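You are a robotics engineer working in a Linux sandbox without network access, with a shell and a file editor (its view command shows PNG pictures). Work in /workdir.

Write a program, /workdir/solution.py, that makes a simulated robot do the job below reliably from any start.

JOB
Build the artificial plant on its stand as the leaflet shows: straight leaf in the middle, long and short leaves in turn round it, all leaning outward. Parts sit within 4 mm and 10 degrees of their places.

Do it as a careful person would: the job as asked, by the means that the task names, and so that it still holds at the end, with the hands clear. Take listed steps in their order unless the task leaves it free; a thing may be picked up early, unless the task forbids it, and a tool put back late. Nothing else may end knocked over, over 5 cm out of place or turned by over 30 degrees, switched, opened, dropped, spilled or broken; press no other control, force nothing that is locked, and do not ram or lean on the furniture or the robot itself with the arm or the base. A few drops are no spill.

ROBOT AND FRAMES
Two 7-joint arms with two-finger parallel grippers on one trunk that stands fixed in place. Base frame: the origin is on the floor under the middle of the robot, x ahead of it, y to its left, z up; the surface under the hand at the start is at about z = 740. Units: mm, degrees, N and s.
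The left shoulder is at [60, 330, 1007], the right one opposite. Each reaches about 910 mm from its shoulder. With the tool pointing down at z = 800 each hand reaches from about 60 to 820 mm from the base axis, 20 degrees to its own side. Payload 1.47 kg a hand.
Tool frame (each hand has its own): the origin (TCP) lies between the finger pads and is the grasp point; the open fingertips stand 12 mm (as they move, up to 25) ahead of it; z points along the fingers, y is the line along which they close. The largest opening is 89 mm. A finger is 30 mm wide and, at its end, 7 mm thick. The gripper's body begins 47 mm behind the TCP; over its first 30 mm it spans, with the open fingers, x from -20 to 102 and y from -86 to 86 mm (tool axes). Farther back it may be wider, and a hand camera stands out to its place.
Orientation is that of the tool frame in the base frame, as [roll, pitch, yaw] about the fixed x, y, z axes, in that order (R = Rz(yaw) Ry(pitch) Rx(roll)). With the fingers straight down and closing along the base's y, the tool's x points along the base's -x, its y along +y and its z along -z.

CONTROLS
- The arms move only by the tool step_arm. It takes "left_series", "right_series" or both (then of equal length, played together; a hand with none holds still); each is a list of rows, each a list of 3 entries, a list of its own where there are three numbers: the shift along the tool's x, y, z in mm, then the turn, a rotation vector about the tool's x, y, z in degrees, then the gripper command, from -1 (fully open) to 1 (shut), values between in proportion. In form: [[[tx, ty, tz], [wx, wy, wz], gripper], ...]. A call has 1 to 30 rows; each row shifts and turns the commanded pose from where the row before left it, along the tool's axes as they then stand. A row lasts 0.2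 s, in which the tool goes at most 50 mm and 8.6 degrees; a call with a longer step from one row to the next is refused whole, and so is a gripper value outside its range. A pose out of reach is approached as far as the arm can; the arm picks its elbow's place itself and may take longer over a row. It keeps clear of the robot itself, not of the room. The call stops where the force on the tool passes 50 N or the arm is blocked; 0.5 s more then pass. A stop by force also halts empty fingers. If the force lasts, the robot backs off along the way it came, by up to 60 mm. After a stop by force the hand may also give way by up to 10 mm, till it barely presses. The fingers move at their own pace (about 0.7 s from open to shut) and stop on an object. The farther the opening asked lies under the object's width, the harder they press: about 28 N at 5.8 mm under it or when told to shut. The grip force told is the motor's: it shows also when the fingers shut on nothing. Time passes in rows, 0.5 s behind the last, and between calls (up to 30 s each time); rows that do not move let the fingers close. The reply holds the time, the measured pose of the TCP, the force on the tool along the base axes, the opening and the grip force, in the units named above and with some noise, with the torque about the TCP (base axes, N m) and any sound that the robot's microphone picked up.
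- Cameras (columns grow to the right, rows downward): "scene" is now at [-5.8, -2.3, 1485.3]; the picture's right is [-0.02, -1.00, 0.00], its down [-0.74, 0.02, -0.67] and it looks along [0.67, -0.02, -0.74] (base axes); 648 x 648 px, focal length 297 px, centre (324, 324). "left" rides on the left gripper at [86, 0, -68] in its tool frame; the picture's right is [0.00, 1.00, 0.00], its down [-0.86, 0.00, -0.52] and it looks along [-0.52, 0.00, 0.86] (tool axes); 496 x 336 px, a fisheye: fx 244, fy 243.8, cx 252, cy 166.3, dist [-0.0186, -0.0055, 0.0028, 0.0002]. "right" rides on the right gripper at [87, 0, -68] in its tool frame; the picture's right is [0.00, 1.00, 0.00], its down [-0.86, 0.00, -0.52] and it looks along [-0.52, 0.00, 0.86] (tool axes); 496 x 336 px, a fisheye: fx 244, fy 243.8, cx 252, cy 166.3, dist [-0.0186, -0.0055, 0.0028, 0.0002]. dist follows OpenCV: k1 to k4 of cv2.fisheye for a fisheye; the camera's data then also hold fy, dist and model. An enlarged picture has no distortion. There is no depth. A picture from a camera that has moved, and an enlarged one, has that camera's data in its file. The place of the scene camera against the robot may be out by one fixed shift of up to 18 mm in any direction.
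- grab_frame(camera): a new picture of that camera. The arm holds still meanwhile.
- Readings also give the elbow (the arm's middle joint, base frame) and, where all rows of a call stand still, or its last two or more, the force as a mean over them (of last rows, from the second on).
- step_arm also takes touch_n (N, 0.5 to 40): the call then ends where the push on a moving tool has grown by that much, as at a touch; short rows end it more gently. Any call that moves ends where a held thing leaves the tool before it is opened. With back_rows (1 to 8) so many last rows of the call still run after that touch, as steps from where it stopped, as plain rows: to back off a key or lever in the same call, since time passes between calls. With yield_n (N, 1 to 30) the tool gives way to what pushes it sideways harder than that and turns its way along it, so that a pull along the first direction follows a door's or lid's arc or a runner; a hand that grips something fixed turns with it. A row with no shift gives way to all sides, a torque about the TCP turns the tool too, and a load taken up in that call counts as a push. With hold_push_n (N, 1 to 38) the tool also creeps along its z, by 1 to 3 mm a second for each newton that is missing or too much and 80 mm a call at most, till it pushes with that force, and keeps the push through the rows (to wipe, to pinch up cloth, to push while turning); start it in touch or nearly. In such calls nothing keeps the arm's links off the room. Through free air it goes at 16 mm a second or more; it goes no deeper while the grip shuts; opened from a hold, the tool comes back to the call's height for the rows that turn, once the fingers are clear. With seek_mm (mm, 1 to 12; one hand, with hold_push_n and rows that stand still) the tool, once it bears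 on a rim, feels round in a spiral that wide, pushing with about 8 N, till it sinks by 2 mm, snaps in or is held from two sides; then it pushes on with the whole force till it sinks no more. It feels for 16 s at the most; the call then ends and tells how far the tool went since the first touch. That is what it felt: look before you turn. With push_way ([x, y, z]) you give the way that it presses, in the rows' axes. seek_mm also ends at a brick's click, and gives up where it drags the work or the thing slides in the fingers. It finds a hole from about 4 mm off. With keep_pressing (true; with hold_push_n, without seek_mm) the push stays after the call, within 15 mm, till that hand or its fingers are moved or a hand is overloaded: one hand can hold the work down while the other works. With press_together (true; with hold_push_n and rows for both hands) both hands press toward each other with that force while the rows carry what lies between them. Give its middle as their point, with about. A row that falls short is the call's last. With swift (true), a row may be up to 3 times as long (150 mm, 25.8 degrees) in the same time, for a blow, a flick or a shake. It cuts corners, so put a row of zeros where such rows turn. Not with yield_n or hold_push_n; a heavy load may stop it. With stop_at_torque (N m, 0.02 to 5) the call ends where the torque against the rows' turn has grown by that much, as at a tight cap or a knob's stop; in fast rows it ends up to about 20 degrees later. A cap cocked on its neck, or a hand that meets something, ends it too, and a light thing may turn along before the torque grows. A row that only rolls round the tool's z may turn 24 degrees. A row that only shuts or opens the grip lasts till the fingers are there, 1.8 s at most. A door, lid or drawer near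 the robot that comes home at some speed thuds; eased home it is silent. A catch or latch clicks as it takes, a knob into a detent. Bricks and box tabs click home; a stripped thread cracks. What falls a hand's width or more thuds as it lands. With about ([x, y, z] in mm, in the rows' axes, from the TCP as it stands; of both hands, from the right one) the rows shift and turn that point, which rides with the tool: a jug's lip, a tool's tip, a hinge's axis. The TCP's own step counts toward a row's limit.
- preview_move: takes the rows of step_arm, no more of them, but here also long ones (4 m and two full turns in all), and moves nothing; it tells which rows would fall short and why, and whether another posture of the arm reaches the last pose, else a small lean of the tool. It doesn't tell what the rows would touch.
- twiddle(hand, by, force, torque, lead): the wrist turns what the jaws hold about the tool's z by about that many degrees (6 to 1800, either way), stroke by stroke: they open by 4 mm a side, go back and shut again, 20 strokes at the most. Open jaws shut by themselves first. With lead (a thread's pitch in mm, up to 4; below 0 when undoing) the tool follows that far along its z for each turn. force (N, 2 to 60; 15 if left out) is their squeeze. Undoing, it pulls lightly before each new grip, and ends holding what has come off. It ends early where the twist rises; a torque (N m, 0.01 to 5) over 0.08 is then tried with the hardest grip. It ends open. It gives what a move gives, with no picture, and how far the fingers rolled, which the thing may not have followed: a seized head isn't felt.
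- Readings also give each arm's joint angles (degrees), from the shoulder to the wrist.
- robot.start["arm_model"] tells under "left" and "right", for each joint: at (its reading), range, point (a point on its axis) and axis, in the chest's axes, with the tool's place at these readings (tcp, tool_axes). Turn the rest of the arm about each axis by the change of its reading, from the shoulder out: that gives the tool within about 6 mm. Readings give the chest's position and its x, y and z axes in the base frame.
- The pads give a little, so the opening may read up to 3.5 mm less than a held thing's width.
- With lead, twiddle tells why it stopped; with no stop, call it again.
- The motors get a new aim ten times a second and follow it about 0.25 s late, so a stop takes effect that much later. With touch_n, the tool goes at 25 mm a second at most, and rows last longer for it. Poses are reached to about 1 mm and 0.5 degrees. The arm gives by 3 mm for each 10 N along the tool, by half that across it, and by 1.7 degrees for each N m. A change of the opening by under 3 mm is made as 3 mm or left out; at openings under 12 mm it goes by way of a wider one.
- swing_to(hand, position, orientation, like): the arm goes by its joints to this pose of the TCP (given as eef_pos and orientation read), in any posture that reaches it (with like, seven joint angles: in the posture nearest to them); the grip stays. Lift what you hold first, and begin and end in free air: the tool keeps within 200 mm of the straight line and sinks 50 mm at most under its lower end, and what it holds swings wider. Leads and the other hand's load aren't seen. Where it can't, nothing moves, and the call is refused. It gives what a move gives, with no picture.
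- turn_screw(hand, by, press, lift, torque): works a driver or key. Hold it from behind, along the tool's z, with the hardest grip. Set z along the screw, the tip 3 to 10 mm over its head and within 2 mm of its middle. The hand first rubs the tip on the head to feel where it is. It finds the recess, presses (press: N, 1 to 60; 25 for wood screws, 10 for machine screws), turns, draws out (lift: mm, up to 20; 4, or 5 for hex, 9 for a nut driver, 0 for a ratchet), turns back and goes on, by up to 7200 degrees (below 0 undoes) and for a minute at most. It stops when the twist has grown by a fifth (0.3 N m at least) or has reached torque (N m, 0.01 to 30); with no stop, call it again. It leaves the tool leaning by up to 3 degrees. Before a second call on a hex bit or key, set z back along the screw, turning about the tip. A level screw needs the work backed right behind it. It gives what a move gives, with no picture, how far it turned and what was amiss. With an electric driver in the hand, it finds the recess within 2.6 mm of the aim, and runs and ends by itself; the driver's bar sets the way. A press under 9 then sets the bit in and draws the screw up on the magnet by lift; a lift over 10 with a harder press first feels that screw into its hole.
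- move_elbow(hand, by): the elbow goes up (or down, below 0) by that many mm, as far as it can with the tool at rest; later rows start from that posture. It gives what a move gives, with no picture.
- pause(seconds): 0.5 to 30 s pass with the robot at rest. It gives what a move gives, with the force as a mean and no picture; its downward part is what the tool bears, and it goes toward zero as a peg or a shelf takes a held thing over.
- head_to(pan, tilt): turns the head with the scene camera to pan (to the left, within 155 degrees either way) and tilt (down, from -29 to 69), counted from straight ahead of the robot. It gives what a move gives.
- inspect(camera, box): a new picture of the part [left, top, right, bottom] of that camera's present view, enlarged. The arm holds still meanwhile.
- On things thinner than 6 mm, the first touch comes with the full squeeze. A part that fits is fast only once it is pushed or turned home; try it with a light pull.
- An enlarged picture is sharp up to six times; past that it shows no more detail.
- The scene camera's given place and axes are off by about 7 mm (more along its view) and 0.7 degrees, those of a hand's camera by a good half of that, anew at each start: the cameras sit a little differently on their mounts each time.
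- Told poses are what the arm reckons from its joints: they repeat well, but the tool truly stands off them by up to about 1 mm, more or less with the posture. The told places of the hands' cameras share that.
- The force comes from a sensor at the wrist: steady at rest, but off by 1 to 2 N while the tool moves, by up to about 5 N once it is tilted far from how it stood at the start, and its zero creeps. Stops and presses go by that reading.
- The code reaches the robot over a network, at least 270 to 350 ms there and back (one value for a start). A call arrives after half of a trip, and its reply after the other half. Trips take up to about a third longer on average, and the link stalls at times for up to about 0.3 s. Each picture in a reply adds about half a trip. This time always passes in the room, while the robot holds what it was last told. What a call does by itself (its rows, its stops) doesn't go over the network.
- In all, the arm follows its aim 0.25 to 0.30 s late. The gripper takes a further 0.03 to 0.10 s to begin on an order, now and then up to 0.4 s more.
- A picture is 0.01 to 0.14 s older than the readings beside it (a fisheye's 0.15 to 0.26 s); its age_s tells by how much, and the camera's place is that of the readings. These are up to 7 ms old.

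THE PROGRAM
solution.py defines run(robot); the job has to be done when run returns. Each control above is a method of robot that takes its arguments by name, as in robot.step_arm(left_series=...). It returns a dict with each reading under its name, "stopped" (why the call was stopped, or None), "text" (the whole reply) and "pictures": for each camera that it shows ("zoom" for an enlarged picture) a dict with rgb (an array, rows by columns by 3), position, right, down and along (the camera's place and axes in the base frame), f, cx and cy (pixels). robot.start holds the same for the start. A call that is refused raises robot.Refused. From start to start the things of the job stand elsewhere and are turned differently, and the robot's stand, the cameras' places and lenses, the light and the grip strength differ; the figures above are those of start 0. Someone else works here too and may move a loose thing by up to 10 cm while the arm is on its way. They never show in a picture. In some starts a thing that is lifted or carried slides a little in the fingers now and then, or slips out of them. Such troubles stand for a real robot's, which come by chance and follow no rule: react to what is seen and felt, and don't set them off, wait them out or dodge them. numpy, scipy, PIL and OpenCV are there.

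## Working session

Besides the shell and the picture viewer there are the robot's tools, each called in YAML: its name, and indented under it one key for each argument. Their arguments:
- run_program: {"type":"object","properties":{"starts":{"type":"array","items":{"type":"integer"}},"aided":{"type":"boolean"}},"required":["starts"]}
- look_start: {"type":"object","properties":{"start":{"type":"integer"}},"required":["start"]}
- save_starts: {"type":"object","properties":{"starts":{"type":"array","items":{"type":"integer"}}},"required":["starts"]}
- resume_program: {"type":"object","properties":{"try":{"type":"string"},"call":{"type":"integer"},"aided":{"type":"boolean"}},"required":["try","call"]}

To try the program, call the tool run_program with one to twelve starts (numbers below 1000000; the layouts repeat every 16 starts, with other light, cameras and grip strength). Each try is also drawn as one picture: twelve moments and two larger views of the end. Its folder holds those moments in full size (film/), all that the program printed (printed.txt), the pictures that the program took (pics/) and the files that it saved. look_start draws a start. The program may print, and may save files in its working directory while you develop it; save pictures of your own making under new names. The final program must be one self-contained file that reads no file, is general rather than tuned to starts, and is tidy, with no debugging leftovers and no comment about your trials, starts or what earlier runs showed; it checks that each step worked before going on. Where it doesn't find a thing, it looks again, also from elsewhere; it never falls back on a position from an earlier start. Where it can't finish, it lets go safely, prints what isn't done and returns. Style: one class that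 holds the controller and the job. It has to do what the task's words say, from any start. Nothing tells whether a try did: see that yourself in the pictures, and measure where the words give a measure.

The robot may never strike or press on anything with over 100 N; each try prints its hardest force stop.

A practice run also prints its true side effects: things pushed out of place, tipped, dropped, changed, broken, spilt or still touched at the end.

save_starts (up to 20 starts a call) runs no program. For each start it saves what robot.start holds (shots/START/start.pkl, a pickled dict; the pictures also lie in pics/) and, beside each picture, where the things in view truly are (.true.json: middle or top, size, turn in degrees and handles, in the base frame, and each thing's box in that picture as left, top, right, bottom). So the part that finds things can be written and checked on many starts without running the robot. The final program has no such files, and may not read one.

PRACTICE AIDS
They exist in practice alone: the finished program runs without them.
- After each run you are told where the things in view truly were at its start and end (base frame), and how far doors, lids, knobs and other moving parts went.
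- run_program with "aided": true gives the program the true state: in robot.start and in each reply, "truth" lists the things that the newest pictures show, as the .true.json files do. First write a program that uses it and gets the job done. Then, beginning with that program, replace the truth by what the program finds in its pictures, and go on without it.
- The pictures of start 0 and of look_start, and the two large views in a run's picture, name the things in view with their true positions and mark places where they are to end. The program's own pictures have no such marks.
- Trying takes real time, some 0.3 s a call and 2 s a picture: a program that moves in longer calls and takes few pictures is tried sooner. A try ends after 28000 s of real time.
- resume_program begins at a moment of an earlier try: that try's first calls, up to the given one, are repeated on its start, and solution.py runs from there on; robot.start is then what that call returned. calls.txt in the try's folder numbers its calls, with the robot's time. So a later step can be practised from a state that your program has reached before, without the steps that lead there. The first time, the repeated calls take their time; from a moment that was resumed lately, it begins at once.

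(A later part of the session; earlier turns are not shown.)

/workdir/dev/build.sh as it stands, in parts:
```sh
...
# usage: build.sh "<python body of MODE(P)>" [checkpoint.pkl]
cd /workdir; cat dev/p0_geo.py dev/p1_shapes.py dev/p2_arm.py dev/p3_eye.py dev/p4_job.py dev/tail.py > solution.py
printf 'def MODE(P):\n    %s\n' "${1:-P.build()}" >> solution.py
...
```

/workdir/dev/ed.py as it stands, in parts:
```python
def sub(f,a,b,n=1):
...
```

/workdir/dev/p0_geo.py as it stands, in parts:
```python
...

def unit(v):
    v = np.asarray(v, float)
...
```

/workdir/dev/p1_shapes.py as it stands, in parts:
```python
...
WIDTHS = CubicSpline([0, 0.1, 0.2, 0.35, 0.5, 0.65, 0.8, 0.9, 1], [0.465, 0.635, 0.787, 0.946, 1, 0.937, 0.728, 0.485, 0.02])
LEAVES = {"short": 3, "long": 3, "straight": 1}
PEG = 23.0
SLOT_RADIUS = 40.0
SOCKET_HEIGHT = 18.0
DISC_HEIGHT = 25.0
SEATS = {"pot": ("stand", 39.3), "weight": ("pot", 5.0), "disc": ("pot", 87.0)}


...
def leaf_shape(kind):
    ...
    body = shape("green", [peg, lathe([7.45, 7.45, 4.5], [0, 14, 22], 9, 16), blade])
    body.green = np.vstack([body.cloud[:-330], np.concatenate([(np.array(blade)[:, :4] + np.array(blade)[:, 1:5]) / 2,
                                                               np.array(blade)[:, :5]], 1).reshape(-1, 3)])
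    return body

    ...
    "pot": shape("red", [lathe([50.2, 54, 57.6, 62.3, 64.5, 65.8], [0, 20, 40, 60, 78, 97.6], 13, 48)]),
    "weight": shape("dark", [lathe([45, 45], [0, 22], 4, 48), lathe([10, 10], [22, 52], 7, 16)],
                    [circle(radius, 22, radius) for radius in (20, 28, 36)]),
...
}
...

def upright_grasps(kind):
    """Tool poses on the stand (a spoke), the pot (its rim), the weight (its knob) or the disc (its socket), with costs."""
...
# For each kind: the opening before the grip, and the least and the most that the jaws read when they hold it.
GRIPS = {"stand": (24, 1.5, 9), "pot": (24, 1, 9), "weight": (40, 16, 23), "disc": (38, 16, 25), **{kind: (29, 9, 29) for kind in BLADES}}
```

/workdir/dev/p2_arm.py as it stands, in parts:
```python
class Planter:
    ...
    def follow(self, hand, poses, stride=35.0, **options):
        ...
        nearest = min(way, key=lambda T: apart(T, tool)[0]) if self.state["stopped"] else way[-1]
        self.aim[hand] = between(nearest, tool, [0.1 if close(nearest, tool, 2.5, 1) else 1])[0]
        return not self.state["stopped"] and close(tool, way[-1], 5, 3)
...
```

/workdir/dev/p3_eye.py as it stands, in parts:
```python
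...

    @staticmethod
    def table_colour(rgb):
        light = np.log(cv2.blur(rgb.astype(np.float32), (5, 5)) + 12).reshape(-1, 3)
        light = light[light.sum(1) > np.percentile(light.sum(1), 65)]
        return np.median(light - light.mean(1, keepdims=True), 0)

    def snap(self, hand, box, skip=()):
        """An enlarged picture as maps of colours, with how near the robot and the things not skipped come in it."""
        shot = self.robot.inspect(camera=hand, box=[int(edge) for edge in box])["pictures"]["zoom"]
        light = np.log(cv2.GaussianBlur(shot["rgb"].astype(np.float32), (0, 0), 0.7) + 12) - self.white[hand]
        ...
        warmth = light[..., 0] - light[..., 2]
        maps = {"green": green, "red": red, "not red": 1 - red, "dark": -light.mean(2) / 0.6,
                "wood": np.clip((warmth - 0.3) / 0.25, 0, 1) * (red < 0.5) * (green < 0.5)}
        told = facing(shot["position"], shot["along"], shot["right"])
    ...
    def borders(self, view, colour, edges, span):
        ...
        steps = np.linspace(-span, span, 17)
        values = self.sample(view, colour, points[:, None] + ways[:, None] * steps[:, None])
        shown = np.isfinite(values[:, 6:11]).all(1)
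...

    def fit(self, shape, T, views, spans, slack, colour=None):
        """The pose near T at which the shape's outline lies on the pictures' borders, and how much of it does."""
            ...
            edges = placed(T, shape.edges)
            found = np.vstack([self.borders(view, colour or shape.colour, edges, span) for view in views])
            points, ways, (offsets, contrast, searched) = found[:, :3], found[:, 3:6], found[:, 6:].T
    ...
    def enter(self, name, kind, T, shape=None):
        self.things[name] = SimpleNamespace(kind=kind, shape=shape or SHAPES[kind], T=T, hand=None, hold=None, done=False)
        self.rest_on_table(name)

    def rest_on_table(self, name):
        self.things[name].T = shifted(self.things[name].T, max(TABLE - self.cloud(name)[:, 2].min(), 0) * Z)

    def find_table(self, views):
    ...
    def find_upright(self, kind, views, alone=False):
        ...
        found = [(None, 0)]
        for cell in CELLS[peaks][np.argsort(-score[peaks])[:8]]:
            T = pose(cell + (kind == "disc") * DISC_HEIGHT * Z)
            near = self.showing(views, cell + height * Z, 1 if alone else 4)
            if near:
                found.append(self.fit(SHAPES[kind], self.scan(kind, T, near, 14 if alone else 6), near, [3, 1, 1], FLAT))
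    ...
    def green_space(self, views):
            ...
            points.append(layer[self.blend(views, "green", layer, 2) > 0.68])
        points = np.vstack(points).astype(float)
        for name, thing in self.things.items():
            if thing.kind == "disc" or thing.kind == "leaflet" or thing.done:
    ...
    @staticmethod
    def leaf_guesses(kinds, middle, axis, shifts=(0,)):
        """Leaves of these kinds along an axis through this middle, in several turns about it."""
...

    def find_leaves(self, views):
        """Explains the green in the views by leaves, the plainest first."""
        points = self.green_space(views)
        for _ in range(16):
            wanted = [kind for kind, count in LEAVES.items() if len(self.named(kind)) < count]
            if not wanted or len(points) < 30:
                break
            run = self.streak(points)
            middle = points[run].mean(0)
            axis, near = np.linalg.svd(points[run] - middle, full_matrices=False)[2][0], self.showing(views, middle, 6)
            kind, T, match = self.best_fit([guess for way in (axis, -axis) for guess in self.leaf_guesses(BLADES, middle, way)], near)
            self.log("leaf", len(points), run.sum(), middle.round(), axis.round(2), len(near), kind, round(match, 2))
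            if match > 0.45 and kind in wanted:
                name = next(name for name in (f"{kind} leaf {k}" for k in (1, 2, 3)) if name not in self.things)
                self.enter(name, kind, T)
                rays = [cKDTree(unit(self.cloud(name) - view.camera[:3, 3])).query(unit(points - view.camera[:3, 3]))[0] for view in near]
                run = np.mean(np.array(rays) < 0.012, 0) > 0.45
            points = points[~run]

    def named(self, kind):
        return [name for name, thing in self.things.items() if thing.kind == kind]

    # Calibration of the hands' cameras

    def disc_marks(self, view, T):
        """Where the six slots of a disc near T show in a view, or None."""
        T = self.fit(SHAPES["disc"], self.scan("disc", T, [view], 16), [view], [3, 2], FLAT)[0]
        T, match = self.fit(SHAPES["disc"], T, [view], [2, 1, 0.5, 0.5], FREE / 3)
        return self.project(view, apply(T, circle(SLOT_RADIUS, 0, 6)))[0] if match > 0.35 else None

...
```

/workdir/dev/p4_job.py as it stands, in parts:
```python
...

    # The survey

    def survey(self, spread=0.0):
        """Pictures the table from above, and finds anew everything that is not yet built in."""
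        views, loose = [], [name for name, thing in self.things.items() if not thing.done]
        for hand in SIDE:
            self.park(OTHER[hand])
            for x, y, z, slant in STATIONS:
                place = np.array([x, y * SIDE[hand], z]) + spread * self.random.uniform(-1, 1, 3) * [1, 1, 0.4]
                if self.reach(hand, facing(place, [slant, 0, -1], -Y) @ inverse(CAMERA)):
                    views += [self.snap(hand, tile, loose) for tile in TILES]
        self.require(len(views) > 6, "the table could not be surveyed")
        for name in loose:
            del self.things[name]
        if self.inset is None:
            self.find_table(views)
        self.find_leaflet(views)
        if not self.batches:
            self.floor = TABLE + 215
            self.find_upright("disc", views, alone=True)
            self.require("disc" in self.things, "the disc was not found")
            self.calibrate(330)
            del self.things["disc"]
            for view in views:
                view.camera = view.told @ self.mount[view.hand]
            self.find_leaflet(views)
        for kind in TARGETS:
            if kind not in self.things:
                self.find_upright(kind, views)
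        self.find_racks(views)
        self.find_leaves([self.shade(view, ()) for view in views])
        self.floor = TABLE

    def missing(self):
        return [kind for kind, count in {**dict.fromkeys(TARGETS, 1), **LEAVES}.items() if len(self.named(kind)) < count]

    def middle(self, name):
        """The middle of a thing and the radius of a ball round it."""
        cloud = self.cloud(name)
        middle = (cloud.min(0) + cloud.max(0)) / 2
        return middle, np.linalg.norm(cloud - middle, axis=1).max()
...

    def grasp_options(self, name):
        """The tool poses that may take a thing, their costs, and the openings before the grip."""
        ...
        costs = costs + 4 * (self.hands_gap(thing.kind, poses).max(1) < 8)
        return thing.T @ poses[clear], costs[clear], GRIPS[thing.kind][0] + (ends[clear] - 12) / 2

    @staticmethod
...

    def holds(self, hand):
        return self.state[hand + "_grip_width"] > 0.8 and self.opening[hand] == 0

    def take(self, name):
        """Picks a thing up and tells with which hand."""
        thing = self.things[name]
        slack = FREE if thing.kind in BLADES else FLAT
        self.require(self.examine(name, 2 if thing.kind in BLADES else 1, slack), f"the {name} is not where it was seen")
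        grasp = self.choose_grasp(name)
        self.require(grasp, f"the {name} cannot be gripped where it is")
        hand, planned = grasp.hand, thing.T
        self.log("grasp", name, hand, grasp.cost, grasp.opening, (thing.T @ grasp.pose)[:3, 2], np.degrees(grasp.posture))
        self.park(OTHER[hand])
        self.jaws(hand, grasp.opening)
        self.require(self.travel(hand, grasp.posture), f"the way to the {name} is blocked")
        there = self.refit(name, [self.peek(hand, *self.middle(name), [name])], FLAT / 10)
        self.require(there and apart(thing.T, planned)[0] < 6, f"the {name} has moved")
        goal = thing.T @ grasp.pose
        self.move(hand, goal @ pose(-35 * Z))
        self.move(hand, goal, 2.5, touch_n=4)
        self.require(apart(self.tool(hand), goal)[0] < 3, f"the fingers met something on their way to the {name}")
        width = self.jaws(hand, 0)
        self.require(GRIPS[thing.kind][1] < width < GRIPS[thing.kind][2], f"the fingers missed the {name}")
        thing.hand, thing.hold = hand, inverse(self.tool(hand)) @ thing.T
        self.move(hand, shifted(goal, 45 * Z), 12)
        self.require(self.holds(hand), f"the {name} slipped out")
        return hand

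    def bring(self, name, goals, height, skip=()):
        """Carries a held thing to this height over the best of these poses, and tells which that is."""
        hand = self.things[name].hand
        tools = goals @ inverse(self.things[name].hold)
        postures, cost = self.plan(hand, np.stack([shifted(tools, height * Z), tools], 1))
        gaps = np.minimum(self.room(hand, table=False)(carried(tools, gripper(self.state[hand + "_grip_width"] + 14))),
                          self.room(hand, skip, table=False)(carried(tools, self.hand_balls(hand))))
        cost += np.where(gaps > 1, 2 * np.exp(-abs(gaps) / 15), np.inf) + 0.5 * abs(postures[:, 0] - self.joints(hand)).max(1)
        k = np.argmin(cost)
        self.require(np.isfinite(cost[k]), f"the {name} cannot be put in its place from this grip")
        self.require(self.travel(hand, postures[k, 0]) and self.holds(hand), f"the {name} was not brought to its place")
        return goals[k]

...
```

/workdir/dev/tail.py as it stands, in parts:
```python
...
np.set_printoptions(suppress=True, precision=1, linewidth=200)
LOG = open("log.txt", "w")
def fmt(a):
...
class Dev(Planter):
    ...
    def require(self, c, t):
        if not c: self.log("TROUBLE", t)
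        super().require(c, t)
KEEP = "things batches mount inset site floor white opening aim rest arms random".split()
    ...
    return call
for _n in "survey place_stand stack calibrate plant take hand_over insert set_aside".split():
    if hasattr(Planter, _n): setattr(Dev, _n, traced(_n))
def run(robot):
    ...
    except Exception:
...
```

View /tmp/s.png

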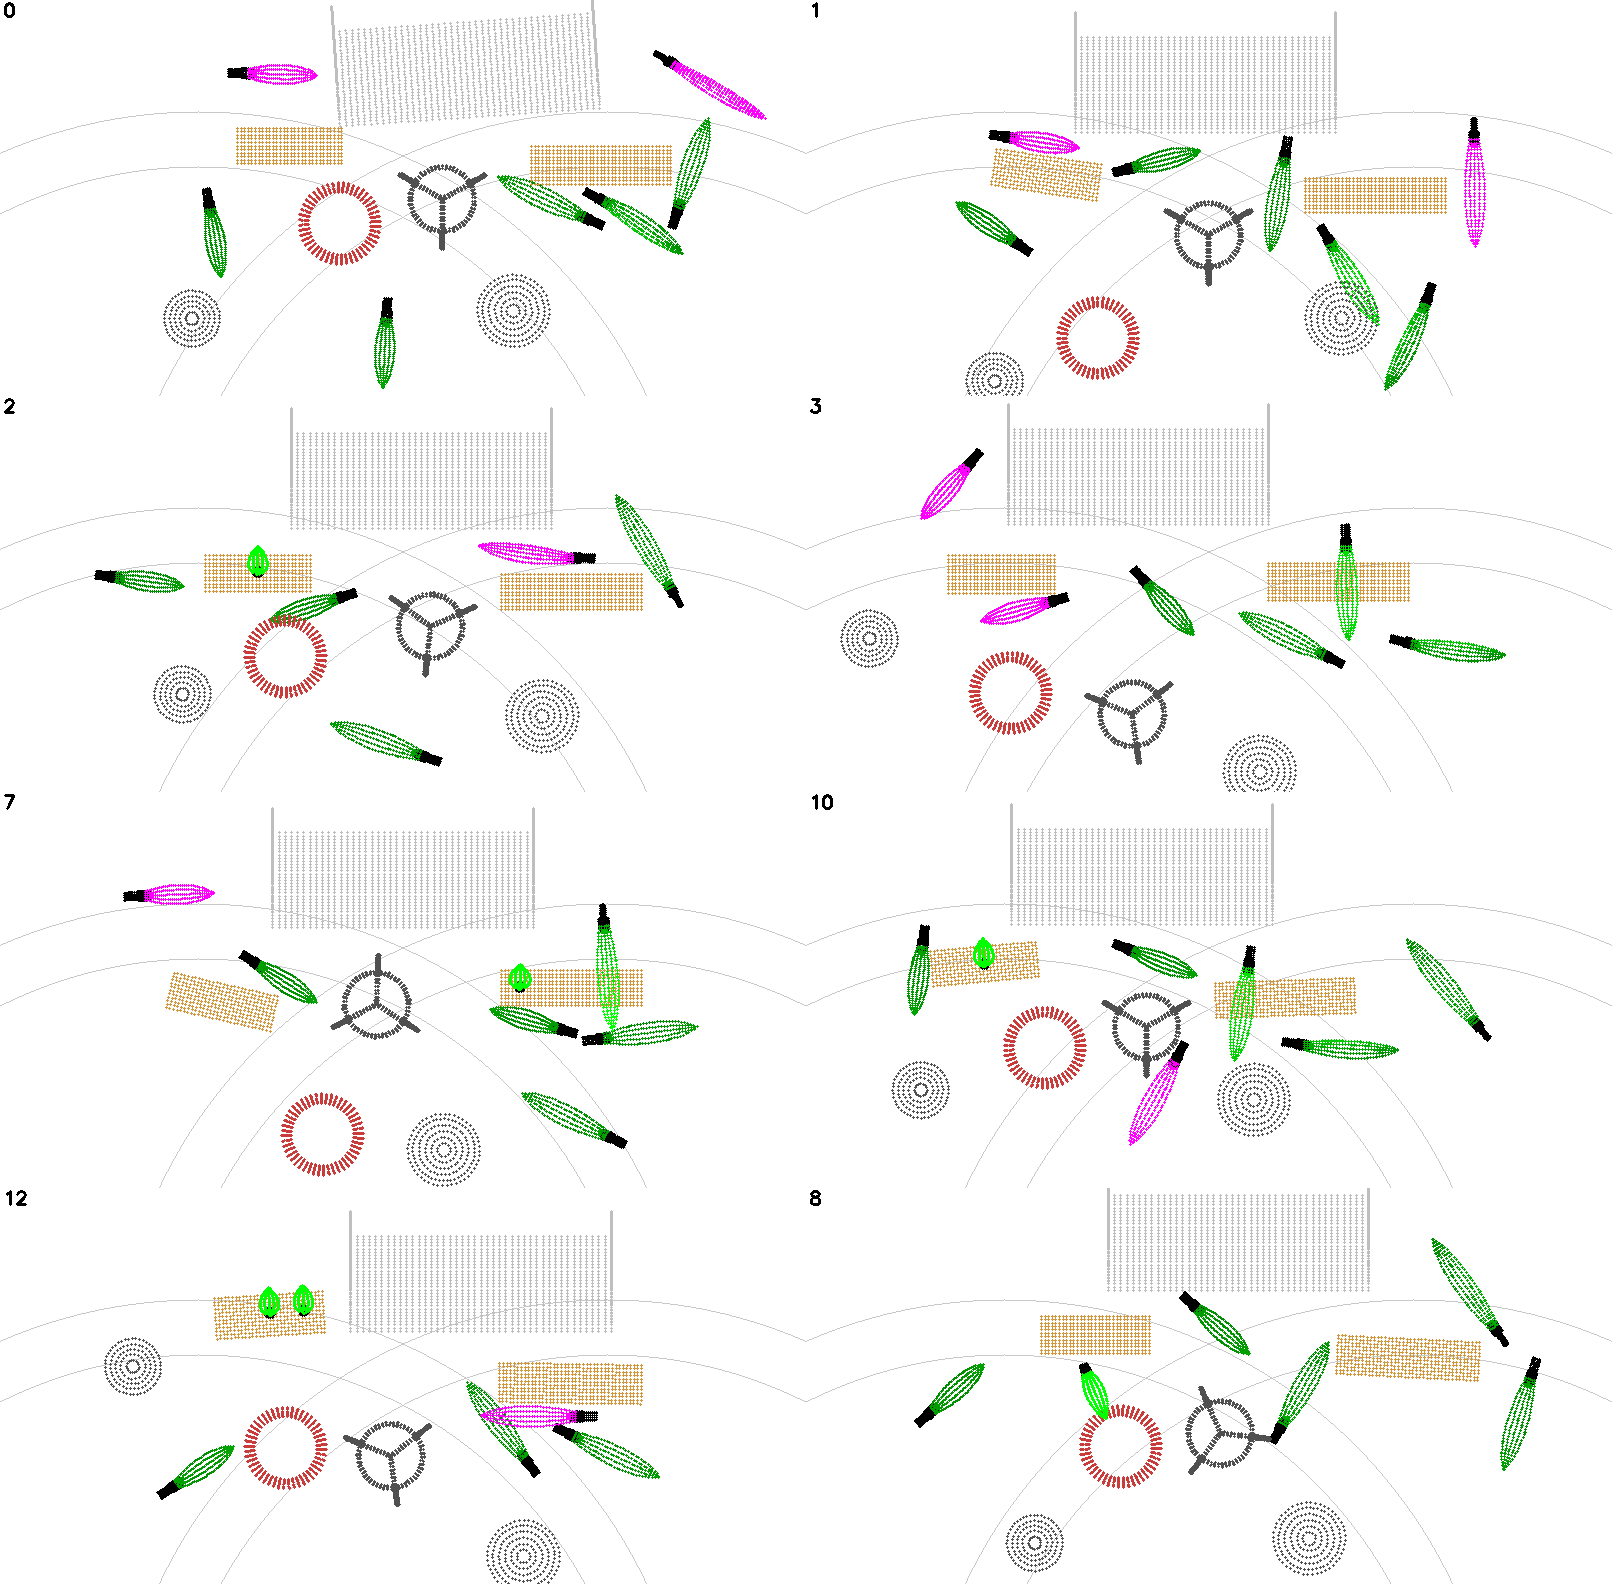

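```bash
cd /workdir/dev; cp p4_job.py /tmp/p4_old.py; python - <<'E'
exec(open('ed.py').read())
sub('p1_shapes.py','''SEATS = {"pot": ("stand", 39.3), "weight": ("pot", 5.0), "disc": ("pot", 87.0)}''',
'''STEPS = ["stand", "pot", "weight", "disc"] + 3 * ["short"] + 3 * ["long"] + ["straight"]
# What a part rests on, how high above that thing's origin, and from how much higher it is lowered.
SEATS = {"pot": ("stand", 41, 45), "weight": ("pot", 5.5, 110), "disc": ("pot", 87, 50)}''')
sub('p1_shapes.py','''LEAVES = {"short": 3, "long": 3, "straight": 1}
''','')
sub('p1_shapes.py','''    "weight": shape("dark",''','''    "weight": shape("grey",''')
sub('p1_shapes.py','''    body.green = np.vstack([body.cloud[:-330], np.concatenate([(np.array(blade)[:, :4] + np.array(blade)[:, 1:5]) / 2,
                                                               np.array(blade)[:, :5]], 1).reshape(-1, 3)])
''','''    body.green = np.vstack([body.cloud, *[(section[:4] + section[1:5]) / 2 for section in blade]])
    body.foot = SimpleNamespace(colour="green", edges=body.edges[body.edges[:, 0, 2] < 12])
''')
sub('p1_shapes.py','''def upright_grasps(kind):''','''def leaf_seats(kind):
    """The poses on the disc that are meant for leaves of this kind."""
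    if kind == "straight":
        return pose(SOCKET_HEIGHT * Z, -90 * DEG * Z)[None]
    angles = np.arange(60 * (kind == "short"), 360, 120) * DEG
    return np.array([pose(SLOT_RADIUS * heading(angle), (angle - 90 * DEG) * Z) for angle in angles])


def upright_grasps(kind):''')
sub('p3_eye.py','''        maps = {"green": green, "red": red, "not red": 1 - red, "dark": -light.mean(2) / 0.6,
''','''        dark = -light.mean(2) / 0.6
        maps = {"green": green, "red": red, "dark": dark, "grey": dark - 2.5 * red,
''')
sub('p3_eye.py','''def fit(self, shape, T, views, spans, slack, colour=None):''','''def fit(self, shape, T, views, spans, slack):''')
sub('p3_eye.py','colour or shape.colour','shape.colour')
sub('p2_arm.py','[0.1 if close(','[0.3 if close(')
after('p3_eye.py','look','''
    def look_round(self, point, radius, skip=(), count=2, distance=270.0):
        """Pictures of a point's surroundings from several sides, by the nearer hand."""
        hand, views = nearer_hand(point), []
        self.park(OTHER[hand])
        for _ in range(count):
            views += self.look(hand, point, radius, skip, [heading(k) / 2 - Z for k in range(6)], distance, views)
        return views
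''')
sub('p0_geo.py','''def unit(v):''','''class Trouble(Exception):
    """A step did not work out."""


def nearer_hand(point):
    return "left" if point[1] > 0 else "right"


def unit(v):''')
put('p3_eye.py','find_leaves','''
    def find_leaves(self, views):
        """Explains the green in the views by leaves, the plainest first, and looks closer where it is in doubt."""
        points = self.green_space([self.shade(view, ()) for view in views])
        for _ in range(16):
            wanted = [kind for kind in BLADES if kind in self.missing()]
            if not wanted or len(points) < 30:
                break
            run = self.streak(points)
            middle = points[run].mean(0)
            axis = np.linalg.svd(points[run] - middle, full_matrices=False)[2][0]
            near = self.showing([self.shade(view, ()) for view in self.showing(views, middle, 6)], middle, 6)
            kind, T, match = self.best_fit(self.leaf_guesses(middle, axis, [0]), near) if near else (None, None, 0)
            self.log("leaf", len(points), run.sum(), middle.round(), axis.round(2), len(near), kind, round(match, 2))
            if match < 0.56:
                closer = self.look_round(middle, 130, distance=330)
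                near = closer + near[:4 - len(closer)]
                kind, T, match = self.best_fit(self.leaf_guesses(middle, axis, [-35, 0, 35]), near) if near else (None, None, 0)
                self.log("  closer", len(closer), kind, round(match, 2))
                for view in closer:
                    run |= self.sample(view, "green", points[:32000, None])[:, 0] < 0.2
            if match > 0.45 and kind in wanted:
                name = next(name for name in (f"{kind} leaf {k}" for k in (1, 2, 3)) if name not in self.things)
                self.enter(name, kind, T)
                self.things[name].done = self.seated(name)
                rays = [cKDTree(unit(self.cloud(name) - view.camera[:3, 3])).query(unit(points - view.camera[:3, 3]))[0] for view in near]
                run = np.mean(np.array(rays) < 0.012, 0) > 0.45
            points = points[~run]
''')
sub('p3_eye.py','''        points = np.vstack(points).astype(float)
''','''        points = self.random.permutation(np.vstack(points).astype(float))[:30000]
''')
sub('p3_eye.py','points[:32000, None]','points[:, None]')
put('p3_eye.py','leaf_guesses','''
    @staticmethod
    def leaf_guesses(middle, axis, shifts):
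        """Leaves of all kinds along an axis through this middle, both ways round and in several turns about it."""
        for kind in BLADES:
            chord = facing(midrib(kind, 0.42)[:3, 3], midrib(kind, 1)[:3, 3] + PEG * Z, X)
            for way, roll, shift in grid([1, -1], np.arange(0, 180 if kind == "straight" else 360, 60) * DEG, shifts):
                yield kind, facing(middle, way * axis, np.cross(axis, Z + 0.2 * X)) @ pose(shift * Z, roll * Z) @ inverse(chord)
''')
sub('p3_eye.py','''        for cell in CELLS[peaks][np.argsort(-score[peaks])[:8]]:
            T = pose(cell + (kind == "disc") * DISC_HEIGHT * Z)
            near = self.showing(views, cell + height * Z, 1 if alone else 4)
''','''        guesses = [pose(cell + (kind == "disc") * DISC_HEIGHT * Z) for cell in CELLS[peaks][np.argsort(-score[peaks])[:12]]]
        if kind in SEATS and kind == self.remaining()[0]:
            guesses.append(self.seats(kind)[0])
        for T in guesses:
            near = self.showing(views, T[:3, 3] + (kind != "disc") * height * Z, 1 if alone else 4)
''')
s=open('p4_job.py').read()
head=s[:s.index('    # The survey')]
mid=s[s.index('    def grasp_options'):s.index('    def holds')]
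new=head+'''    # The survey

    def survey(self, spread):
        """Pictures the table from above, and finds anew everything that is not yet built in."""
        views, loose = [], [name for name, thing in self.things.items() if not thing.done]
        for hand in SIDE:
            self.park(hand)
        for hand in SIDE:
            self.park(OTHER[hand])
            for x, y, z, slant in STATIONS:
                place = np.array([x, y * SIDE[hand], z]) + spread * self.random.uniform(-1, 1, 3) * [1, 1, 0.4]
                if self.reach(hand, facing(place, [slant, 0, -1], -Y) @ inverse(CAMERA)):
                    views += [self.snap(hand, tile, loose) for tile in TILES]
        self.require(len(views) > 6, "the table could not be surveyed")
        self.floor = TABLE + 215
        for name in loose:
            del self.things[name]
        if self.inset is None:
            self.find_table(views)
        self.find_leaflet(views)
        if not self.batches:
            self.find_upright("disc", views, alone=True)
            self.require("disc" in self.things, "the disc was not found")
            self.calibrate(330)
            del self.things["disc"]
            for view in views:
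                view.camera = view.told @ self.mount[view.hand]
            self.find_leaflet(views)
        for kind in TARGETS:
            if kind not in self.things:
                self.find_upright(kind, views)
        self.find_racks(views)
        self.find_leaves(views)
        self.floor = TABLE

    def missing(self):
        return [kind for kind in dict.fromkeys(STEPS) if len(self.named(kind)) < STEPS.count(kind)]

    def remaining(self):
        steps = list(STEPS)
        for thing in self.things.values():
            if thing.done:
                steps.remove(thing.kind)
        return steps

    def middle(self, name):
        """The middle of a thing and the radius of a ball round it."""
        cloud = self.cloud(name)
        middle = (cloud.min(0) + cloud.max(0)) / 2
        return middle, np.linalg.norm(cloud - middle, axis=1).max()

    def refit(self, name, views, slack=FREE):
        """Fits a thing anew to these views, and tells whether it is there."""
        thing, middle = self.things[name], self.middle(name)[0]
        if not views:
            return False
        views = [self.shade(view, [name]) for view in views]
        guesses = [(thing.kind, shifted(pose(turn=change[3:]) @ shifted(thing.T, -middle), middle + change[:3]))
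                   for change in self.random.normal(size=(12, 6)) * slack / 2.5]
        T, match = self.fit(thing.shape, thing.T, views, [4, 3, 2, 1.5, 1.5], slack)
        _, other, rival = self.best_fit(guesses, views, slack)
        if rival > 1.1 * match:
            T, match = other, rival
        self.log("refit", name, len(views), round(match, 2), (T - thing.T)[:3, 3], apart(T, thing.T)[1] / DEG)
        if match > 0.22:
            self.put(name, T)
        return match > 0.22

    def put(self, name, T):
        """Notes where a thing is."""
        thing = self.things[name]
        thing.T = shifted(T, max(TABLE - apply(T, thing.shape.cloud)[:, 2].min(), 0) * Z)
        if thing.hand:
            thing.hold = inverse(self.tool(thing.hand)) @ thing.T

    def examine(self, name, slack=FREE):
        """Looks at a thing closely from two sides, and tells whether it is about where it was thought to be."""
        middle, radius = self.middle(name)
        return self.refit(name, self.look_round(middle, radius + 15, [name]), slack)

    # The places of the parts

    def choose_site(self):
        """Where to build: near the front of the table, where both hands reach from above and little is in the way."""
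        cells = CELLS[::2, ::2][self.inset[::2, ::2] > 100]
        cost = np.hypot(cells[:, 0] - 350, 2 * cells[:, 1]) / 50
        for name, thing in self.things.items():
            if name != "stand":
                distances = cKDTree(self.cloud(name)[:, :2]).query(cells[:, :2])[0]
                cost += (distances < SITE_RADIUS + 6) * (1.5 if thing.kind in STEPS else 100)
        return cells[np.argmin(cost)].astype(float)

    def seats(self, kind):
        """The poses that are right for a part of this kind and not yet taken."""
        if kind in BLADES:
            taken = [thing.T for thing in self.things.values() if thing.done and thing.kind == kind]
            return np.array([T for T in self.things["disc"].T @ leaf_seats(kind) if all(apart(T, leaf)[0] > 15 for leaf in taken)])
        yaw = yaw_of(self.things["stand"].T)
        if kind == "stand":
            return np.array([pose(self.site, (yaw + turn) * Z) for turn in np.radians([0, -20, 20])])
        base, height, _ = SEATS[kind]
        turns = np.radians(np.arange(0, 360, 60 if kind == "disc" else 15))
        return np.array([pose(self.things[base].T[:3, 3] + height * Z, (yaw + turn) * Z) for turn in turns])

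    def seated(self, name):
        """Whether a part sits in a place that is right for it."""
        thing = self.things[name]
        if thing.kind in BLADES and self.remaining()[0] not in BLADES:
            return False
        return any(close(T, thing.T, 3.5 if thing.kind in BLADES else 4.5, 10) for T in self.seats(thing.kind))

    # Taking and putting

    @staticmethod
    def require(condition, trouble):
        if not condition:
            raise Trouble(trouble)

'''+mid+'''    def holds(self, hand):
        return self.state[hand + "_grip_width"] > 0.8 and self.opening[hand] == 0

    def take(self, name, grasp):
        thing, hand = self.things[name], grasp.hand
        planned = thing.T
        self.log("grasp", name, hand, grasp.cost, grasp.opening, (thing.T @ grasp.pose)[:3, 2], np.degrees(grasp.posture))
        self.park(OTHER[hand])
        self.jaws(hand, grasp.opening)
        self.require(self.travel(hand, grasp.posture), f"the way to the {name} is blocked")
        there = self.refit(name, [self.peek(hand, *self.middle(name), [name])], FLAT / 10)
        self.require(there and close(thing.T, planned, 6, 6), f"the {name} has moved")
        goal = thing.T @ grasp.pose
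        self.move(hand, goal @ pose(-35 * Z))
        self.move(hand, goal, 2.5, touch_n=4)
        self.require(close(self.tool(hand), goal, 3.5, 3), f"the fingers met something on their way to the {name}")
        width = self.jaws(hand, 0)
        self.require(GRIPS[thing.kind][1] < width < GRIPS[thing.kind][2], f"the fingers missed the {name}")
        thing.hand, thing.hold = hand, inverse(self.tool(hand)) @ thing.T
        self.move(hand, shifted(goal, 45 * Z), 12)
        self.require(self.holds(hand), f"the {name} slipped out")

    def bring(self, name, goals, height, skip=()):
        """Carries a held thing to this height over the best of these poses, and tells which that is."""
        hand = self.things[name].hand
        tools = goals @ inverse(self.things[name].hold)
        postures, cost = self.plan(hand, np.stack([shifted(tools, height * Z), tools, tools @ pose(-55 * Z)], 1))
        gaps = np.minimum(self.room(hand, table=False)(carried(tools, gripper(self.state[hand + "_grip_width"] + 14))),
                          self.room(hand, skip, table=False)(carried(tools, self.hand_balls(hand))))
        cost += np.where(gaps > 1, 2 * np.exp(-abs(gaps) / 25), np.inf) + 0.5 * abs(postures[:, 0] - self.joints(hand)).max(1)
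        k = np.argmin(cost)
        self.require(np.isfinite(cost[k]), f"the {name} cannot be put down from this grip")
        self.require(self.travel(hand, postures[k, 0]) and self.holds(hand), f"the {name} was not brought to its place")
        return goals[k]

    def lower(self, name, goal):
        """Lowers a held thing to a pose till it bears on something, and tells how far above that pose it stopped."""
        thing = self.things[name]
        tool, height = goal @ inverse(thing.hold), (thing.T - goal)[2, 3]
        self.move(thing.hand, shifted(tool, height * Z))
        if self.move(thing.hand, shifted(tool, min(height, 8) * Z), 2.5, touch_n=4):
            self.move(thing.hand, shifted(tool, -5 * Z), 1.0, touch_n=4)
        self.require(self.holds(thing.hand), f"the {name} slipped out")
        self.log("above", (thing.T - goal)[2, 3])
        return (thing.T - goal)[2, 3]

    def let_go(self, hand, back=60.0, wider=16.0):
        self.jaws(hand, min(self.state[hand + "_grip_width"] + wider, OPEN))
        for thing in self.things.values():
            thing.hand = None if thing.hand == hand else thing.hand
        self.move(hand, self.tool(hand) @ pose(-back * Z), 15)

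    def set_aside(self, name):
        """Lays a held thing down on a free part of the table, away from the plant."""
        thing, cells, goals = self.things[name], CELLS[self.inset > 130], []
        away = np.linalg.norm(cells - self.site, axis=1)
        cells = cells[(away > 230) & (cells[:, 0] < 640) & (cells[:, 1] * SIDE[thing.hand] > -50)]
        for cell in self.random.choice(cells, 600 if thing.kind in BLADES else 100):
            tilt = self.random.normal(size=3) * [0.6, 0.6, 0]
            T = pose(turn=self.random.uniform(0, 7) * Z)
            if thing.kind in BLADES:
                T = T @ pose(turn=tilt) @ pose(turn=np.pi * X) @ thing.hold
            cloud, balls = apply(T, thing.shape.cloud), carried(T @ inverse(thing.hold), gripper(36))
            lowest = min(cloud[:, 2].min(), (balls[:, 2] - balls[:, 3]).min() - 1)
            goals.append((cloud[:, 2].max() - lowest, shifted(T, cell - [*cloud.mean(0)[:2], lowest])))
        goals.sort(key=lambda each: each[0])
        goal = self.bring(name, np.array([T for _, T in goals[:100]]), 45)
        self.lower(name, goal)
        self.let_go(thing.hand)

    def drag_ways(self, name, hand):
        """Free ways of two legs over the table that bring a leaf's collar within reach and into the open, the best first."""
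        others = [other for other in self.things if other != name]
        anything, fixed = (cKDTree(np.vstack([self.cloud(other) for other in some]))
                           for some in (others, [other for other in others if self.things[other].kind not in BLADES]))
        legs = self.random.normal(size=(3000, 2, 3)) * self.random.uniform(0, 130, (3000, 2, 1)) * [1, 1, 0]
        collars, cloud = self.things[name].T[:3, 3] + legs.sum(1), self.cloud(name)[::9]
        cost = np.maximum(np.hypot(*(collars - self.arms[hand].points[0])[:, :2].T) - 690, 0) / 20
        cost += np.maximum(55 - anything.query(collars)[0], 0) / 6 + np.linalg.norm(legs, axis=2).sum(1) / 150
        for first, second in legs[np.argsort(cost)]:
            way = np.vstack([np.linspace(0, first, 12), np.linspace(first, first + second, 12)[1:]])
            gaps = fixed.query(cloud + way[:, None], distance_upper_bound=20)[0].min(1)
            inset = ndimage.map_coordinates(self.inset, ((cloud + way[-1] - CELLS[0, 0])[:, :2] / CELL).T, order=0)
            if gaps.min() > min(gaps[0] - 1.5, 10) and inset.min() > 30 and np.linalg.norm(way[-1]) > 20:
                yield way

    def drag(self, name):
        """Presses a fingertip on a leaf that cannot be gripped where it lies, and draws it to where it can."""
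        thing, middle, count = self.things[name], self.middle(name)[0], 300
        hand = nearer_hand(middle)
        self.park(OTHER[hand])
        shares, tilts = self.random.uniform(0.1, 0.7, count), self.random.uniform(12, 66, count) * DEG
        bearings = np.arctan2(*(middle - self.arms[hand].points[0])[1::-1]) + self.random.normal(size=count) * 0.25 / tilts
        tools = np.array([facing((thing.T @ midrib(thing.kind, share))[:3, 3], np.tan(tilt) * heading(bearing) - Z, Z)
                          for share, tilt, bearing in zip(shares, tilts, bearings)]) @ pose([15, 0, -fingertip(0)])
        cost = self.plan(hand, tools[:, None])[1] + tilts + 4 * abs(shares - 0.3)
        tools = tools[np.argsort(cost)[:min(np.isfinite(cost).sum(), 60)]]
        self.require(len(tools), f"the {name} is out of reach")
        gap = self.room(hand, [other for other in self.things if other == name or self.cloud(other)[:, 2].max() < TABLE + 15], table=False)
        for way, _ in zip(self.drag_ways(name, hand), range(40)):
            tracks = np.stack([shifted(tools, by) for by in (40 * Z, *way, way[-1] + 40 * Z)], 1)
            tracks = tracks[gap(carried(tracks, gripper(0))).min(1) > 2]
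            postures, strain = self.plan(hand, tracks) if len(tracks) else (None, [np.inf])
            if np.isfinite(strain).any():
                break
        else:
            raise Trouble(f"the {name} cannot be drawn out of its corner")
        k = np.argmax(np.isfinite(strain))
        tool = tracks[k, 1]
        self.log("drag", name, way[11], way[-1], tool[:3, 2], np.degrees(postures[k, 1]))
        self.jaws(hand, 0)
        self.require(self.travel(hand, postures[k, 0], tracks[k, 0]), f"the way to the {name} is blocked")
        self.move(hand, shifted(tool, (TABLE - apply(tool, [-15, 0, fingertip(0)])[2]) * Z), 1.5, touch_n=3)
        start = self.aim[hand]
        self.follow(hand, [shifted(start, by) for by in way[[11, -1]]], 8, hold_push_n=5, push_way=(-tool[2, :3]).tolist())
        self.put(name, shifted(thing.T, (self.tool(hand) - start)[:3, 3] * [1, 1, 0]))
        self.move(hand, shifted(self.tool(hand), 40 * Z), 12)
        self.jaws(hand, 40)

    # The steps of the job

    def place_stand(self):
        stand = self.things["stand"]
        goal = self.bring("stand", self.seats("stand"), 30)
        self.lower("stand", goal)
        self.let_go(stand.hand)
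        stand.T = goal

    def stack(self, name):
        """Sets the pot on the stand, or the weight or the disc in the pot."""
        thing, (base, _, height) = self.things[name], SEATS[name]
        hand, seat = thing.hand, self.things[base].T
        goal = self.bring(name, self.seats(name), height, TARGETS)
        middle = (self.middle(name)[0] + self.middle(base)[0]) / 2
        views = self.look(OTHER[hand], middle, 135, [name, base], [heading(k) - 0.6 * Z for k in range(6)])
        self.things[base].done = self.refit(base, views, FLAT / 5) and close(self.things[base].T, seat, 5, 5) or base != "stand"
        self.require(self.things[base].done, "the stand has moved")
        self.things[base].T = seat
        self.refit(name, views + [self.peek(hand, *self.middle(name), [name])], FREE / 2)
        self.require(self.lower(name, goal) < 15, f"the {name} does not go down to its place")
        self.let_go(hand)
        thing.T = goal
        self.require(self.examine(name), f"the {name} is not where it was put")
        if self.seated(name):
            thing.T = goal
            if name == "disc":
                self.calibrate(220)
            else:
                self.examine(name, FLAT / 5 * [1, 1, 0, 0, 0, 0])
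            thing.done = True

    def meeting(self, name):
        """Postures in which the hand at a leaf's collar and the other one can meet, and the other's grasp on the blade."""
        thing, count = self.things[name], 600
        giver, taker, grasps = thing.hand, OTHER[thing.hand], blade_grasps(thing.kind)
        tools = (self.seats(thing.kind)[:, None] @ grasps).reshape(-1, 4, 4)
        ahead = self.plan(taker, np.stack([tools, shifted(tools, 60 * Z), tools @ pose(-55 * Z)], 1))[1].reshape(-1, len(grasps)).min(0)
        ahead[self.hands_gap(thing.kind, inverse(thing.hold)[None])[0] < 5] = np.inf
        which = self.random.integers(len(grasps), size=count)
        places = self.random.uniform([400, -200, 880], [680, 200, 1080], (count, 3))
        ways = self.random.uniform([-0.3, 0.3, -1], [1, 1, 0], (count, 3)) * [1, SIDE[giver], 1]
        takes = np.array([facing(place, way, self.random.normal(size=3)) for place, way in zip(places, ways)])
        gives = takes @ np.linalg.inv(thing.hold @ grasps)[which]
        taking, cost = self.plan(taker, np.stack([takes, takes @ pose(-70 * Z)], 1))
        giving, more = self.plan(giver, np.stack([gives, gives @ pose(-70 * Z)], 1))
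        cost += more + ahead[which] + (places[:, 2] - 880) / 200
        for hand, postures in ((taker, taking), (giver, giving)):
            gap = self.room(hand, other=MAST)
            gaps = np.minimum(self.posture_gap(hand, postures[:, 0], gap), self.posture_gap(hand, postures[:, 1], gap))
            cost += np.where(gaps > 25, 2 * np.exp(-abs(gaps) / 40), np.inf)
        for k in np.argsort(cost)[:min(np.isfinite(cost).sum(), 30)]:
            if self.room(giver, other=self.body(taker, taking[k, 0]))(self.arm_balls(giver, giving[k, :1]))[0] > 30:
                self.log("meeting", cost[k], places[k], takes[k, :3, 2], gives[k, :3, 2], np.degrees(giving[k, 0]), np.degrees(taking[k, 0]))
                return giving[k, 0], taking[k, 1], grasps[which[k]]
        raise Trouble(f"the {name} cannot be handed over from this grip")

    def hand_over(self, name):
        """Passes a leaf from the hand at its collar to the other one, which takes its blade from the tip."""
        thing = self.things[name]
        giver, taker = thing.hand, OTHER[thing.hand]
        self.jaws(taker, 26)
        for _ in range(3):
            giving, taking, grasp = self.meeting(name)
            self.require(self.travel(giver, giving) and self.holds(giver), f"the {name} was not brought to the other hand")
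            self.require(self.travel(taker, taking), "the other hand could not come to it")
            planned = thing.T @ grasp
            self.require(self.refit(name, [self.peek(hand, *self.middle(name), [name]) for hand in SIDE]),
                         f"the {name} has shifted in the hand")
            if close(planned, thing.T @ grasp, 20, 12):
                break
            self.park(taker)
        else:
            raise Trouble(f"the {name} does not stay still in the hand")
        self.move(taker, thing.T @ grasp @ pose(-70 * Z))
        self.require(self.move(taker, thing.T @ grasp, 5, touch_n=4), "the other hand met something")
        self.require(0.8 < self.jaws(taker, 0) < 8, f"the other hand missed the {name}")
        thing.hand, thing.hold = taker, inverse(self.tool(taker)) @ thing.T
        self.let_go(giver, 70)
        self.require(self.holds(taker), f"the {name} slipped out")

    def sight(self, name, slot):
        """Measures a held leaf over its slot with both cameras, each set right by what it sees of the disc."""
        thing, disc = self.things[name], self.things["disc"]
        point = apply(disc.T @ slot, 15 * Z)
        views = [self.peek(hand, point, 62, ["disc"]) for hand in (thing.hand, OTHER[thing.hand])]
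        fits = [self.fit(disc.shape, disc.T, [view], [3, 2, 1, 0.5, 0.5], np.array([3, 3, 3, 0, 0, 0.05])) for view in views]
        self.log("disc", [(round(m, 2), (T - disc.T)[:3, 3], (yaw_of(T) - yaw_of(disc.T)) / DEG) for T, m in fits])
        self.require(fits[0][1] > 0.2, "the disc has moved")
        disc.T = fits[0][0]
        views[1].camera = shifted(views[1].camera, (disc.T - fits[1][0])[:3, 3])
        self.require(self.refit(name, views), f"the {name} has shifted in the hand")
        self.put(name, self.fit(thing.shape.foot, thing.T, views, [1, 0.5, 0.5], np.array([0.5, 0.5, 0.5, 0, 0, 0]))[0])

    def peg_error(self, name, goal):
        """How far the end of a leaf's peg stands beside where it would be at the goal."""
        return np.hypot(*apply(inverse(goal) @ self.things[name].T, -PEG * Z)[:2])

    def align(self, name, goal):
        """Nudges a held leaf till its peg is at the goal; the arm's aim is too coarse for one move to do that."""
        thing = self.things[name]
        for count in range(10):
            tilt = pose(-PEG * Z, self.random.uniform(-1, 1, 3) * [1, 1, 0.3] * min(count / 4, 0.8) * DEG) @ pose(PEG * Z)
            self.move(thing.hand, goal @ tilt @ inverse(thing.hold), 10)
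            self.require(self.holds(thing.hand), f"the {name} slipped out")
            if self.peg_error(name, goal) < 0.25 + 0.03 * count:
                break

    def insert(self, name):
        """Stands a leaf that is held by its blade in a free slot, or in the socket."""
        thing, disc = self.things[name], self.things["disc"]
        hand, helper = thing.hand, OTHER[thing.hand]
        self.park(helper)
        slot = inverse(disc.T) @ self.bring(name, self.seats(thing.kind), 60, TARGETS)
        self.move(hand, disc.T @ slot @ pose((PEG + 16) * Z) @ inverse(thing.hold), 15)
        out = (disc.T @ slot)[:3, 1]
        self.require(self.look(helper, apply(disc.T @ slot, 15 * Z), 62, [name, "disc"], [out - 0.9 * Z, -out - 0.9 * Z], 220),
                     "the other camera cannot see the slot")
        self.sight(name, slot)
        offsets = [0 * Z] + [size * heading(k * 90 * DEG + turn) for size, turn in ((0.7, 0), (1.2, 45 * DEG)) for k in (1, 3, 0, 2)]
        for _ in range(16):
            hover = slot @ pose(offsets[0] + (PEG + 4) * Z)
            self.align(name, disc.T @ hover)
            self.sight(name, slot)
            self.log("error", 10 * (apply(inverse(disc.T @ slot) @ thing.T, -PEG * Z)), turn_of(inverse(disc.T @ slot) @ thing.T) / DEG)
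            if self.peg_error(name, disc.T @ hover) < 0.6 and close(thing.T, disc.T @ hover, 3, 2):
                self.move(hand, shifted(self.aim[hand], -(PEG + 7) * disc.T[:3, 2]), 1.0, touch_n=4)
                height = apply(inverse(disc.T @ slot), thing.T[:3, 3])[2]
                self.log("inserted", height)
                if height < PEG - 8:
                    break
                self.move(hand, shifted(self.aim[hand], 5 * Z), 2)
                offsets.append(offsets.pop(0))
        else:
            raise Trouble(f"the {name} does not go into its slot")
        self.let_go(hand, 70, 24)
        thing.T = disc.T @ slot
        self.require(self.examine(name, FREE / 2), f"the {name} is not where it was put")
        self.log("leaf in slot", (inverse(disc.T @ slot) @ thing.T)[:3, 3], turn_of(inverse(disc.T @ slot) @ thing.T) / DEG)
        thing.done = self.seated(name)

    def hindrance(self, name):
        """A loose part that has to be moved first: a leaf that lies on the thing, or anything on the stand's place."""
        cloud = self.cloud(name)
        for other, thing in self.things.items():
            if other != name and thing.kind in STEPS and not thing.done:
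                points = self.cloud(other)
                if name == "stand" and np.hypot(*(points - self.site)[:, :2].T).min() < SITE_RADIUS:
                    return other
                rise = (points[:, None, 2] - cloud[:, 2])[cdist(points[:, :2], cloud[:, :2]) < 4]
                if thing.kind in BLADES and len(rise) and np.median(rise) > 0 and cdist(points, cloud).min() < 12:
                    return other
        return None

    def easiest(self, kind):
        """The loose part of this kind that is the easiest to take."""
        costs = {}
        for name in self.named(kind):
            if not self.things[name].done:
                grasp = self.choose_grasp(name)
                costs[name] = (grasp.cost if grasp else 30) + 10 * bool(self.hindrance(name))
        self.require(costs, f"no {kind} {'leaf ' * (kind in BLADES)}was found")
        return min(costs, key=costs.get)

    def advance(self, kind):
        """Puts a part of this kind in its place, or does one thing that has to be done before that."""
        if kind == "stand":
            self.site = self.choose_site()
        wanted = self.easiest(kind)
        name = self.hindrance(wanted) or wanted
        thing = self.things[name]
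        self.require(self.examine(name, FREE if thing.kind in BLADES or thing.T[2, 3] > TABLE + 35 else FLAT),
                     f"the {name} is not where it was seen")
        if name == "stand" and np.linalg.norm(thing.T[:3, 3] - self.site) < 15:
            thing.done = True
            return
        grasp = self.choose_grasp(name)
        if not grasp:
            self.require(thing.kind in BLADES, f"the {name} cannot be gripped where it is")
            self.drag(name)
            return
        self.take(name, grasp)
        if name != wanted:
            self.set_aside(name)
        elif kind == "stand":
            self.place_stand()
        elif kind in SEATS:
            self.stack(name)
        else:
            if grasp.pose[2, 3] < 55:
                self.hand_over(name)
            self.insert(name)

    def free_hands(self):
        """Lays down what is held, draws the empty hands back and takes both arms out of the way."""
        held = {thing.hand: name for name, thing in self.things.items() if thing.hand and self.holds(thing.hand)}
        for hand in SIDE:
            if hand not in held:
                self.let_go(hand, 50 * (self.tool(hand)[2, 3] < 1100))
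                self.park(hand)
        for hand, name in held.items():
            self.move(hand, shifted(self.tool(hand), 45 * Z), 12)
            try:
                self.set_aside(name)
            except Trouble:
                self.move(hand, shifted(self.tool(hand), (TABLE - self.cloud(name)[:, 2].min()) * Z), 3, touch_n=4)
                self.let_go(hand)
            self.park(hand)

    def build(self, surveyed=False):
        attempts, troubles = 0, 0
        while self.remaining() and attempts < 14:
            before = len(self.remaining())
            try:
                for count in range(0 if surveyed else 2):
                    self.survey(70 * bool(count or troubles))
                    if not self.missing():
                        break
                surveyed = True
                self.advance(self.remaining()[0])
            except (Trouble, self.robot.Refused) as trouble:
                print(f"Looking again: {trouble}.")
                surveyed, troubles = False, troubles + 1
                self.free_hands()
            attempts = attempts + 1 if len(self.remaining()) >= before else 0
        for hand in SIDE:
            self.park(hand)
        print(f"Not done: {', '.join(self.remaining())}." if self.remaining() else "The plant is built.")
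'''
open('p4_job.py','w').write(new)
sub('p1_shapes.py','DISC_HEIGHT = 25.0\n','DISC_HEIGHT = 25.0\nSITE_RADIUS = 100.0\n')
sub('p3_eye.py','''        self.rest_on_table(name)

    def rest_on_table(self, name):
        self.things[name].T = shifted(self.things[name].T, max(TABLE - self.cloud(name)[:, 2].min(), 0) * Z)
''','''        self.put(name, T)
''')
sub('p4_job.py','''        return thing.T @ poses[clear], costs[clear], GRIPS[thing.kind][0] + (ends[clear] - 12) / 2
''','''        poses, costs, openings = poses[clear], costs[clear], GRIPS[thing.kind][0] + (ends[clear] - 12) / 2
        if thing.T[2, 2] > 0.9:
            poses, costs, openings = np.vstack([poses, blade_grasps(thing.kind)]), np.r_[costs, 0, 0], np.r_[openings, 26, 26]
        return thing.T @ poses, costs, openings
''')
sub('p1_shapes.py','{kind: (29, 9, 29) for kind in BLADES}','{kind: (29, 1, 29) for kind in BLADES}')
sub('tail.py','"survey place_stand stack calibrate plant take hand_over insert set_aside"','"survey advance stack hand_over insert set_aside drag free_hands"')
sub('tail.py','''        if not c: self.log("TROUBLE", t)
''','''        if not c: self.log("TROUBLE", t); self.bad = getattr(self, "bad", 0) + 1
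        if getattr(self, "bad", 0) > MAXBAD: raise SystemError("too many troubles")
''')
sub('tail.py','LOG = open','MAXBAD = 5\nLOG = open')
sub('tail.py','traceback.format_exc()[-300:]','traceback.format_exc()[-100:]')
E
./build.sh; sed -i 's/LEAVES/STEPS/' off.py; cat > /tmp/a.py <<'E'
exec(open('/workdir/dev/off.py').read())
for s in (0,1,2,3,7,12):
    P=fresh(s,True); P.things,P.inset=pickle.load(open(f'/tmp/things{s}.pkl','rb')); P.floor=TABLE
    for t in P.things.values(): t.shape=SHAPES.get(t.kind,t.shape)
    P.site=P.choose_site(); print(s,P.site,[(n,P.hindrance(n)) for n,t in P.things.items() if t.kind in STEPS and P.hindrance(n)])
    P.park=lambda h:0
    for h in SIDE: P.state[h+'_joint angles']=np.degrees(P.rest[h]); T=P.links(h,P.rest[h][None])[0][0]; P.state[h+'_eef_pos']=T[:3,3]
    def stop(*a): raise KeyError
    P.jaws=stop
    for n,t in P.things.items():
        if t.kind in BLADES and not P.choose_grasp(n):
            t0=time.time()
            try: P.drag(n)
            except KeyError: pass
            except Trouble as e: print(e)
            print('   %.1fs'%(time.time()-t0))
E
OMP_NUM_THREADS=1 python /tmp/a.py
```

```text
1475 solution.py
0 [368.   0. 740.] [('stand', 'short leaf 3')]
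drag straight leaf 1 [-116.6  -67.5    0. ] [-326.8  -73.8    0. ] [ 0.8  0.2 -0.6] [-13.9  77.5   0.   42.3  69.6  25.8 -86.1]
   0.5s
drag short leaf 1 [-92.  152.9  -0. ] [-326.8  167.9    0. ] [ 0.7 -0.2 -0.7] [  8.1  81.5   0.   38.9  34.2  14.  -40.4]
   0.5s
1 [350.   0. 740.] [('disc', 'long leaf 2')]
drag straight leaf 1 [0.2 1.8 0. ] [-85.1 -12.1   0. ] [ 0.2  0.2 -0.9] [-11.3  54.5   0.   71.2  22.6  45.2 -69.9]
   0.2s
drag short leaf 3 [ 38.6 124.5   0. ] [-30.7 177.8   0. ] [ 0.4  0.1 -0.9] [  4.   59.    0.   66.5 -11.8  34.4  26.7]
   0.8s
2 [350.   0. 740.] []
drag long leaf 1 [  2.4 -54.2  -0. ] [  -5.9 -199.6   -0. ] [ 0.5 -0.3 -0.8] [ 12.6  51.9   0.   80.  -50.   30.8  83.3]
   0.6s
3 [350.   0. 740.] [('stand', 'disc')]
drag short leaf 1 [-111.4   94.1   -0. ] [-158.5  148.    -0. ] [ 0.6  0.  -0.8] [-5.8 75.9  0.  43.5  2.5 24.5 -3.7]
   0.4s
drag short leaf 2 [-17.2 -11.9   0. ] [-25.  -42.9   0. ] [ 0.1 -0.2 -1. ] [  0.8  43.6   0.   88.6  18.1  44.3 -81. ]
   1.7s
7 [350.   0. 740.] [('stand', 'disc')]
drag short leaf 1 [-145.9   94.3   -0. ] [-160.    86.6    0. ] [ 0.5 -0.1 -0.9] [ -4.6  71.2   0.   48.   12.1  32.3 -21.7]
   0.3s
12 [350.   0. 740.] [('long leaf 1', 'long leaf 2'), ('long leaf 2', 'long leaf 3')]
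drag long leaf 2 [-45.6  21.1  -0. ] [-117.4    7.1   -0. ] [ 0.1  0.3 -1. ] [ 11.4  41.4   0.   93.1  22.5  40.4 -80.2]
   0.5s
```

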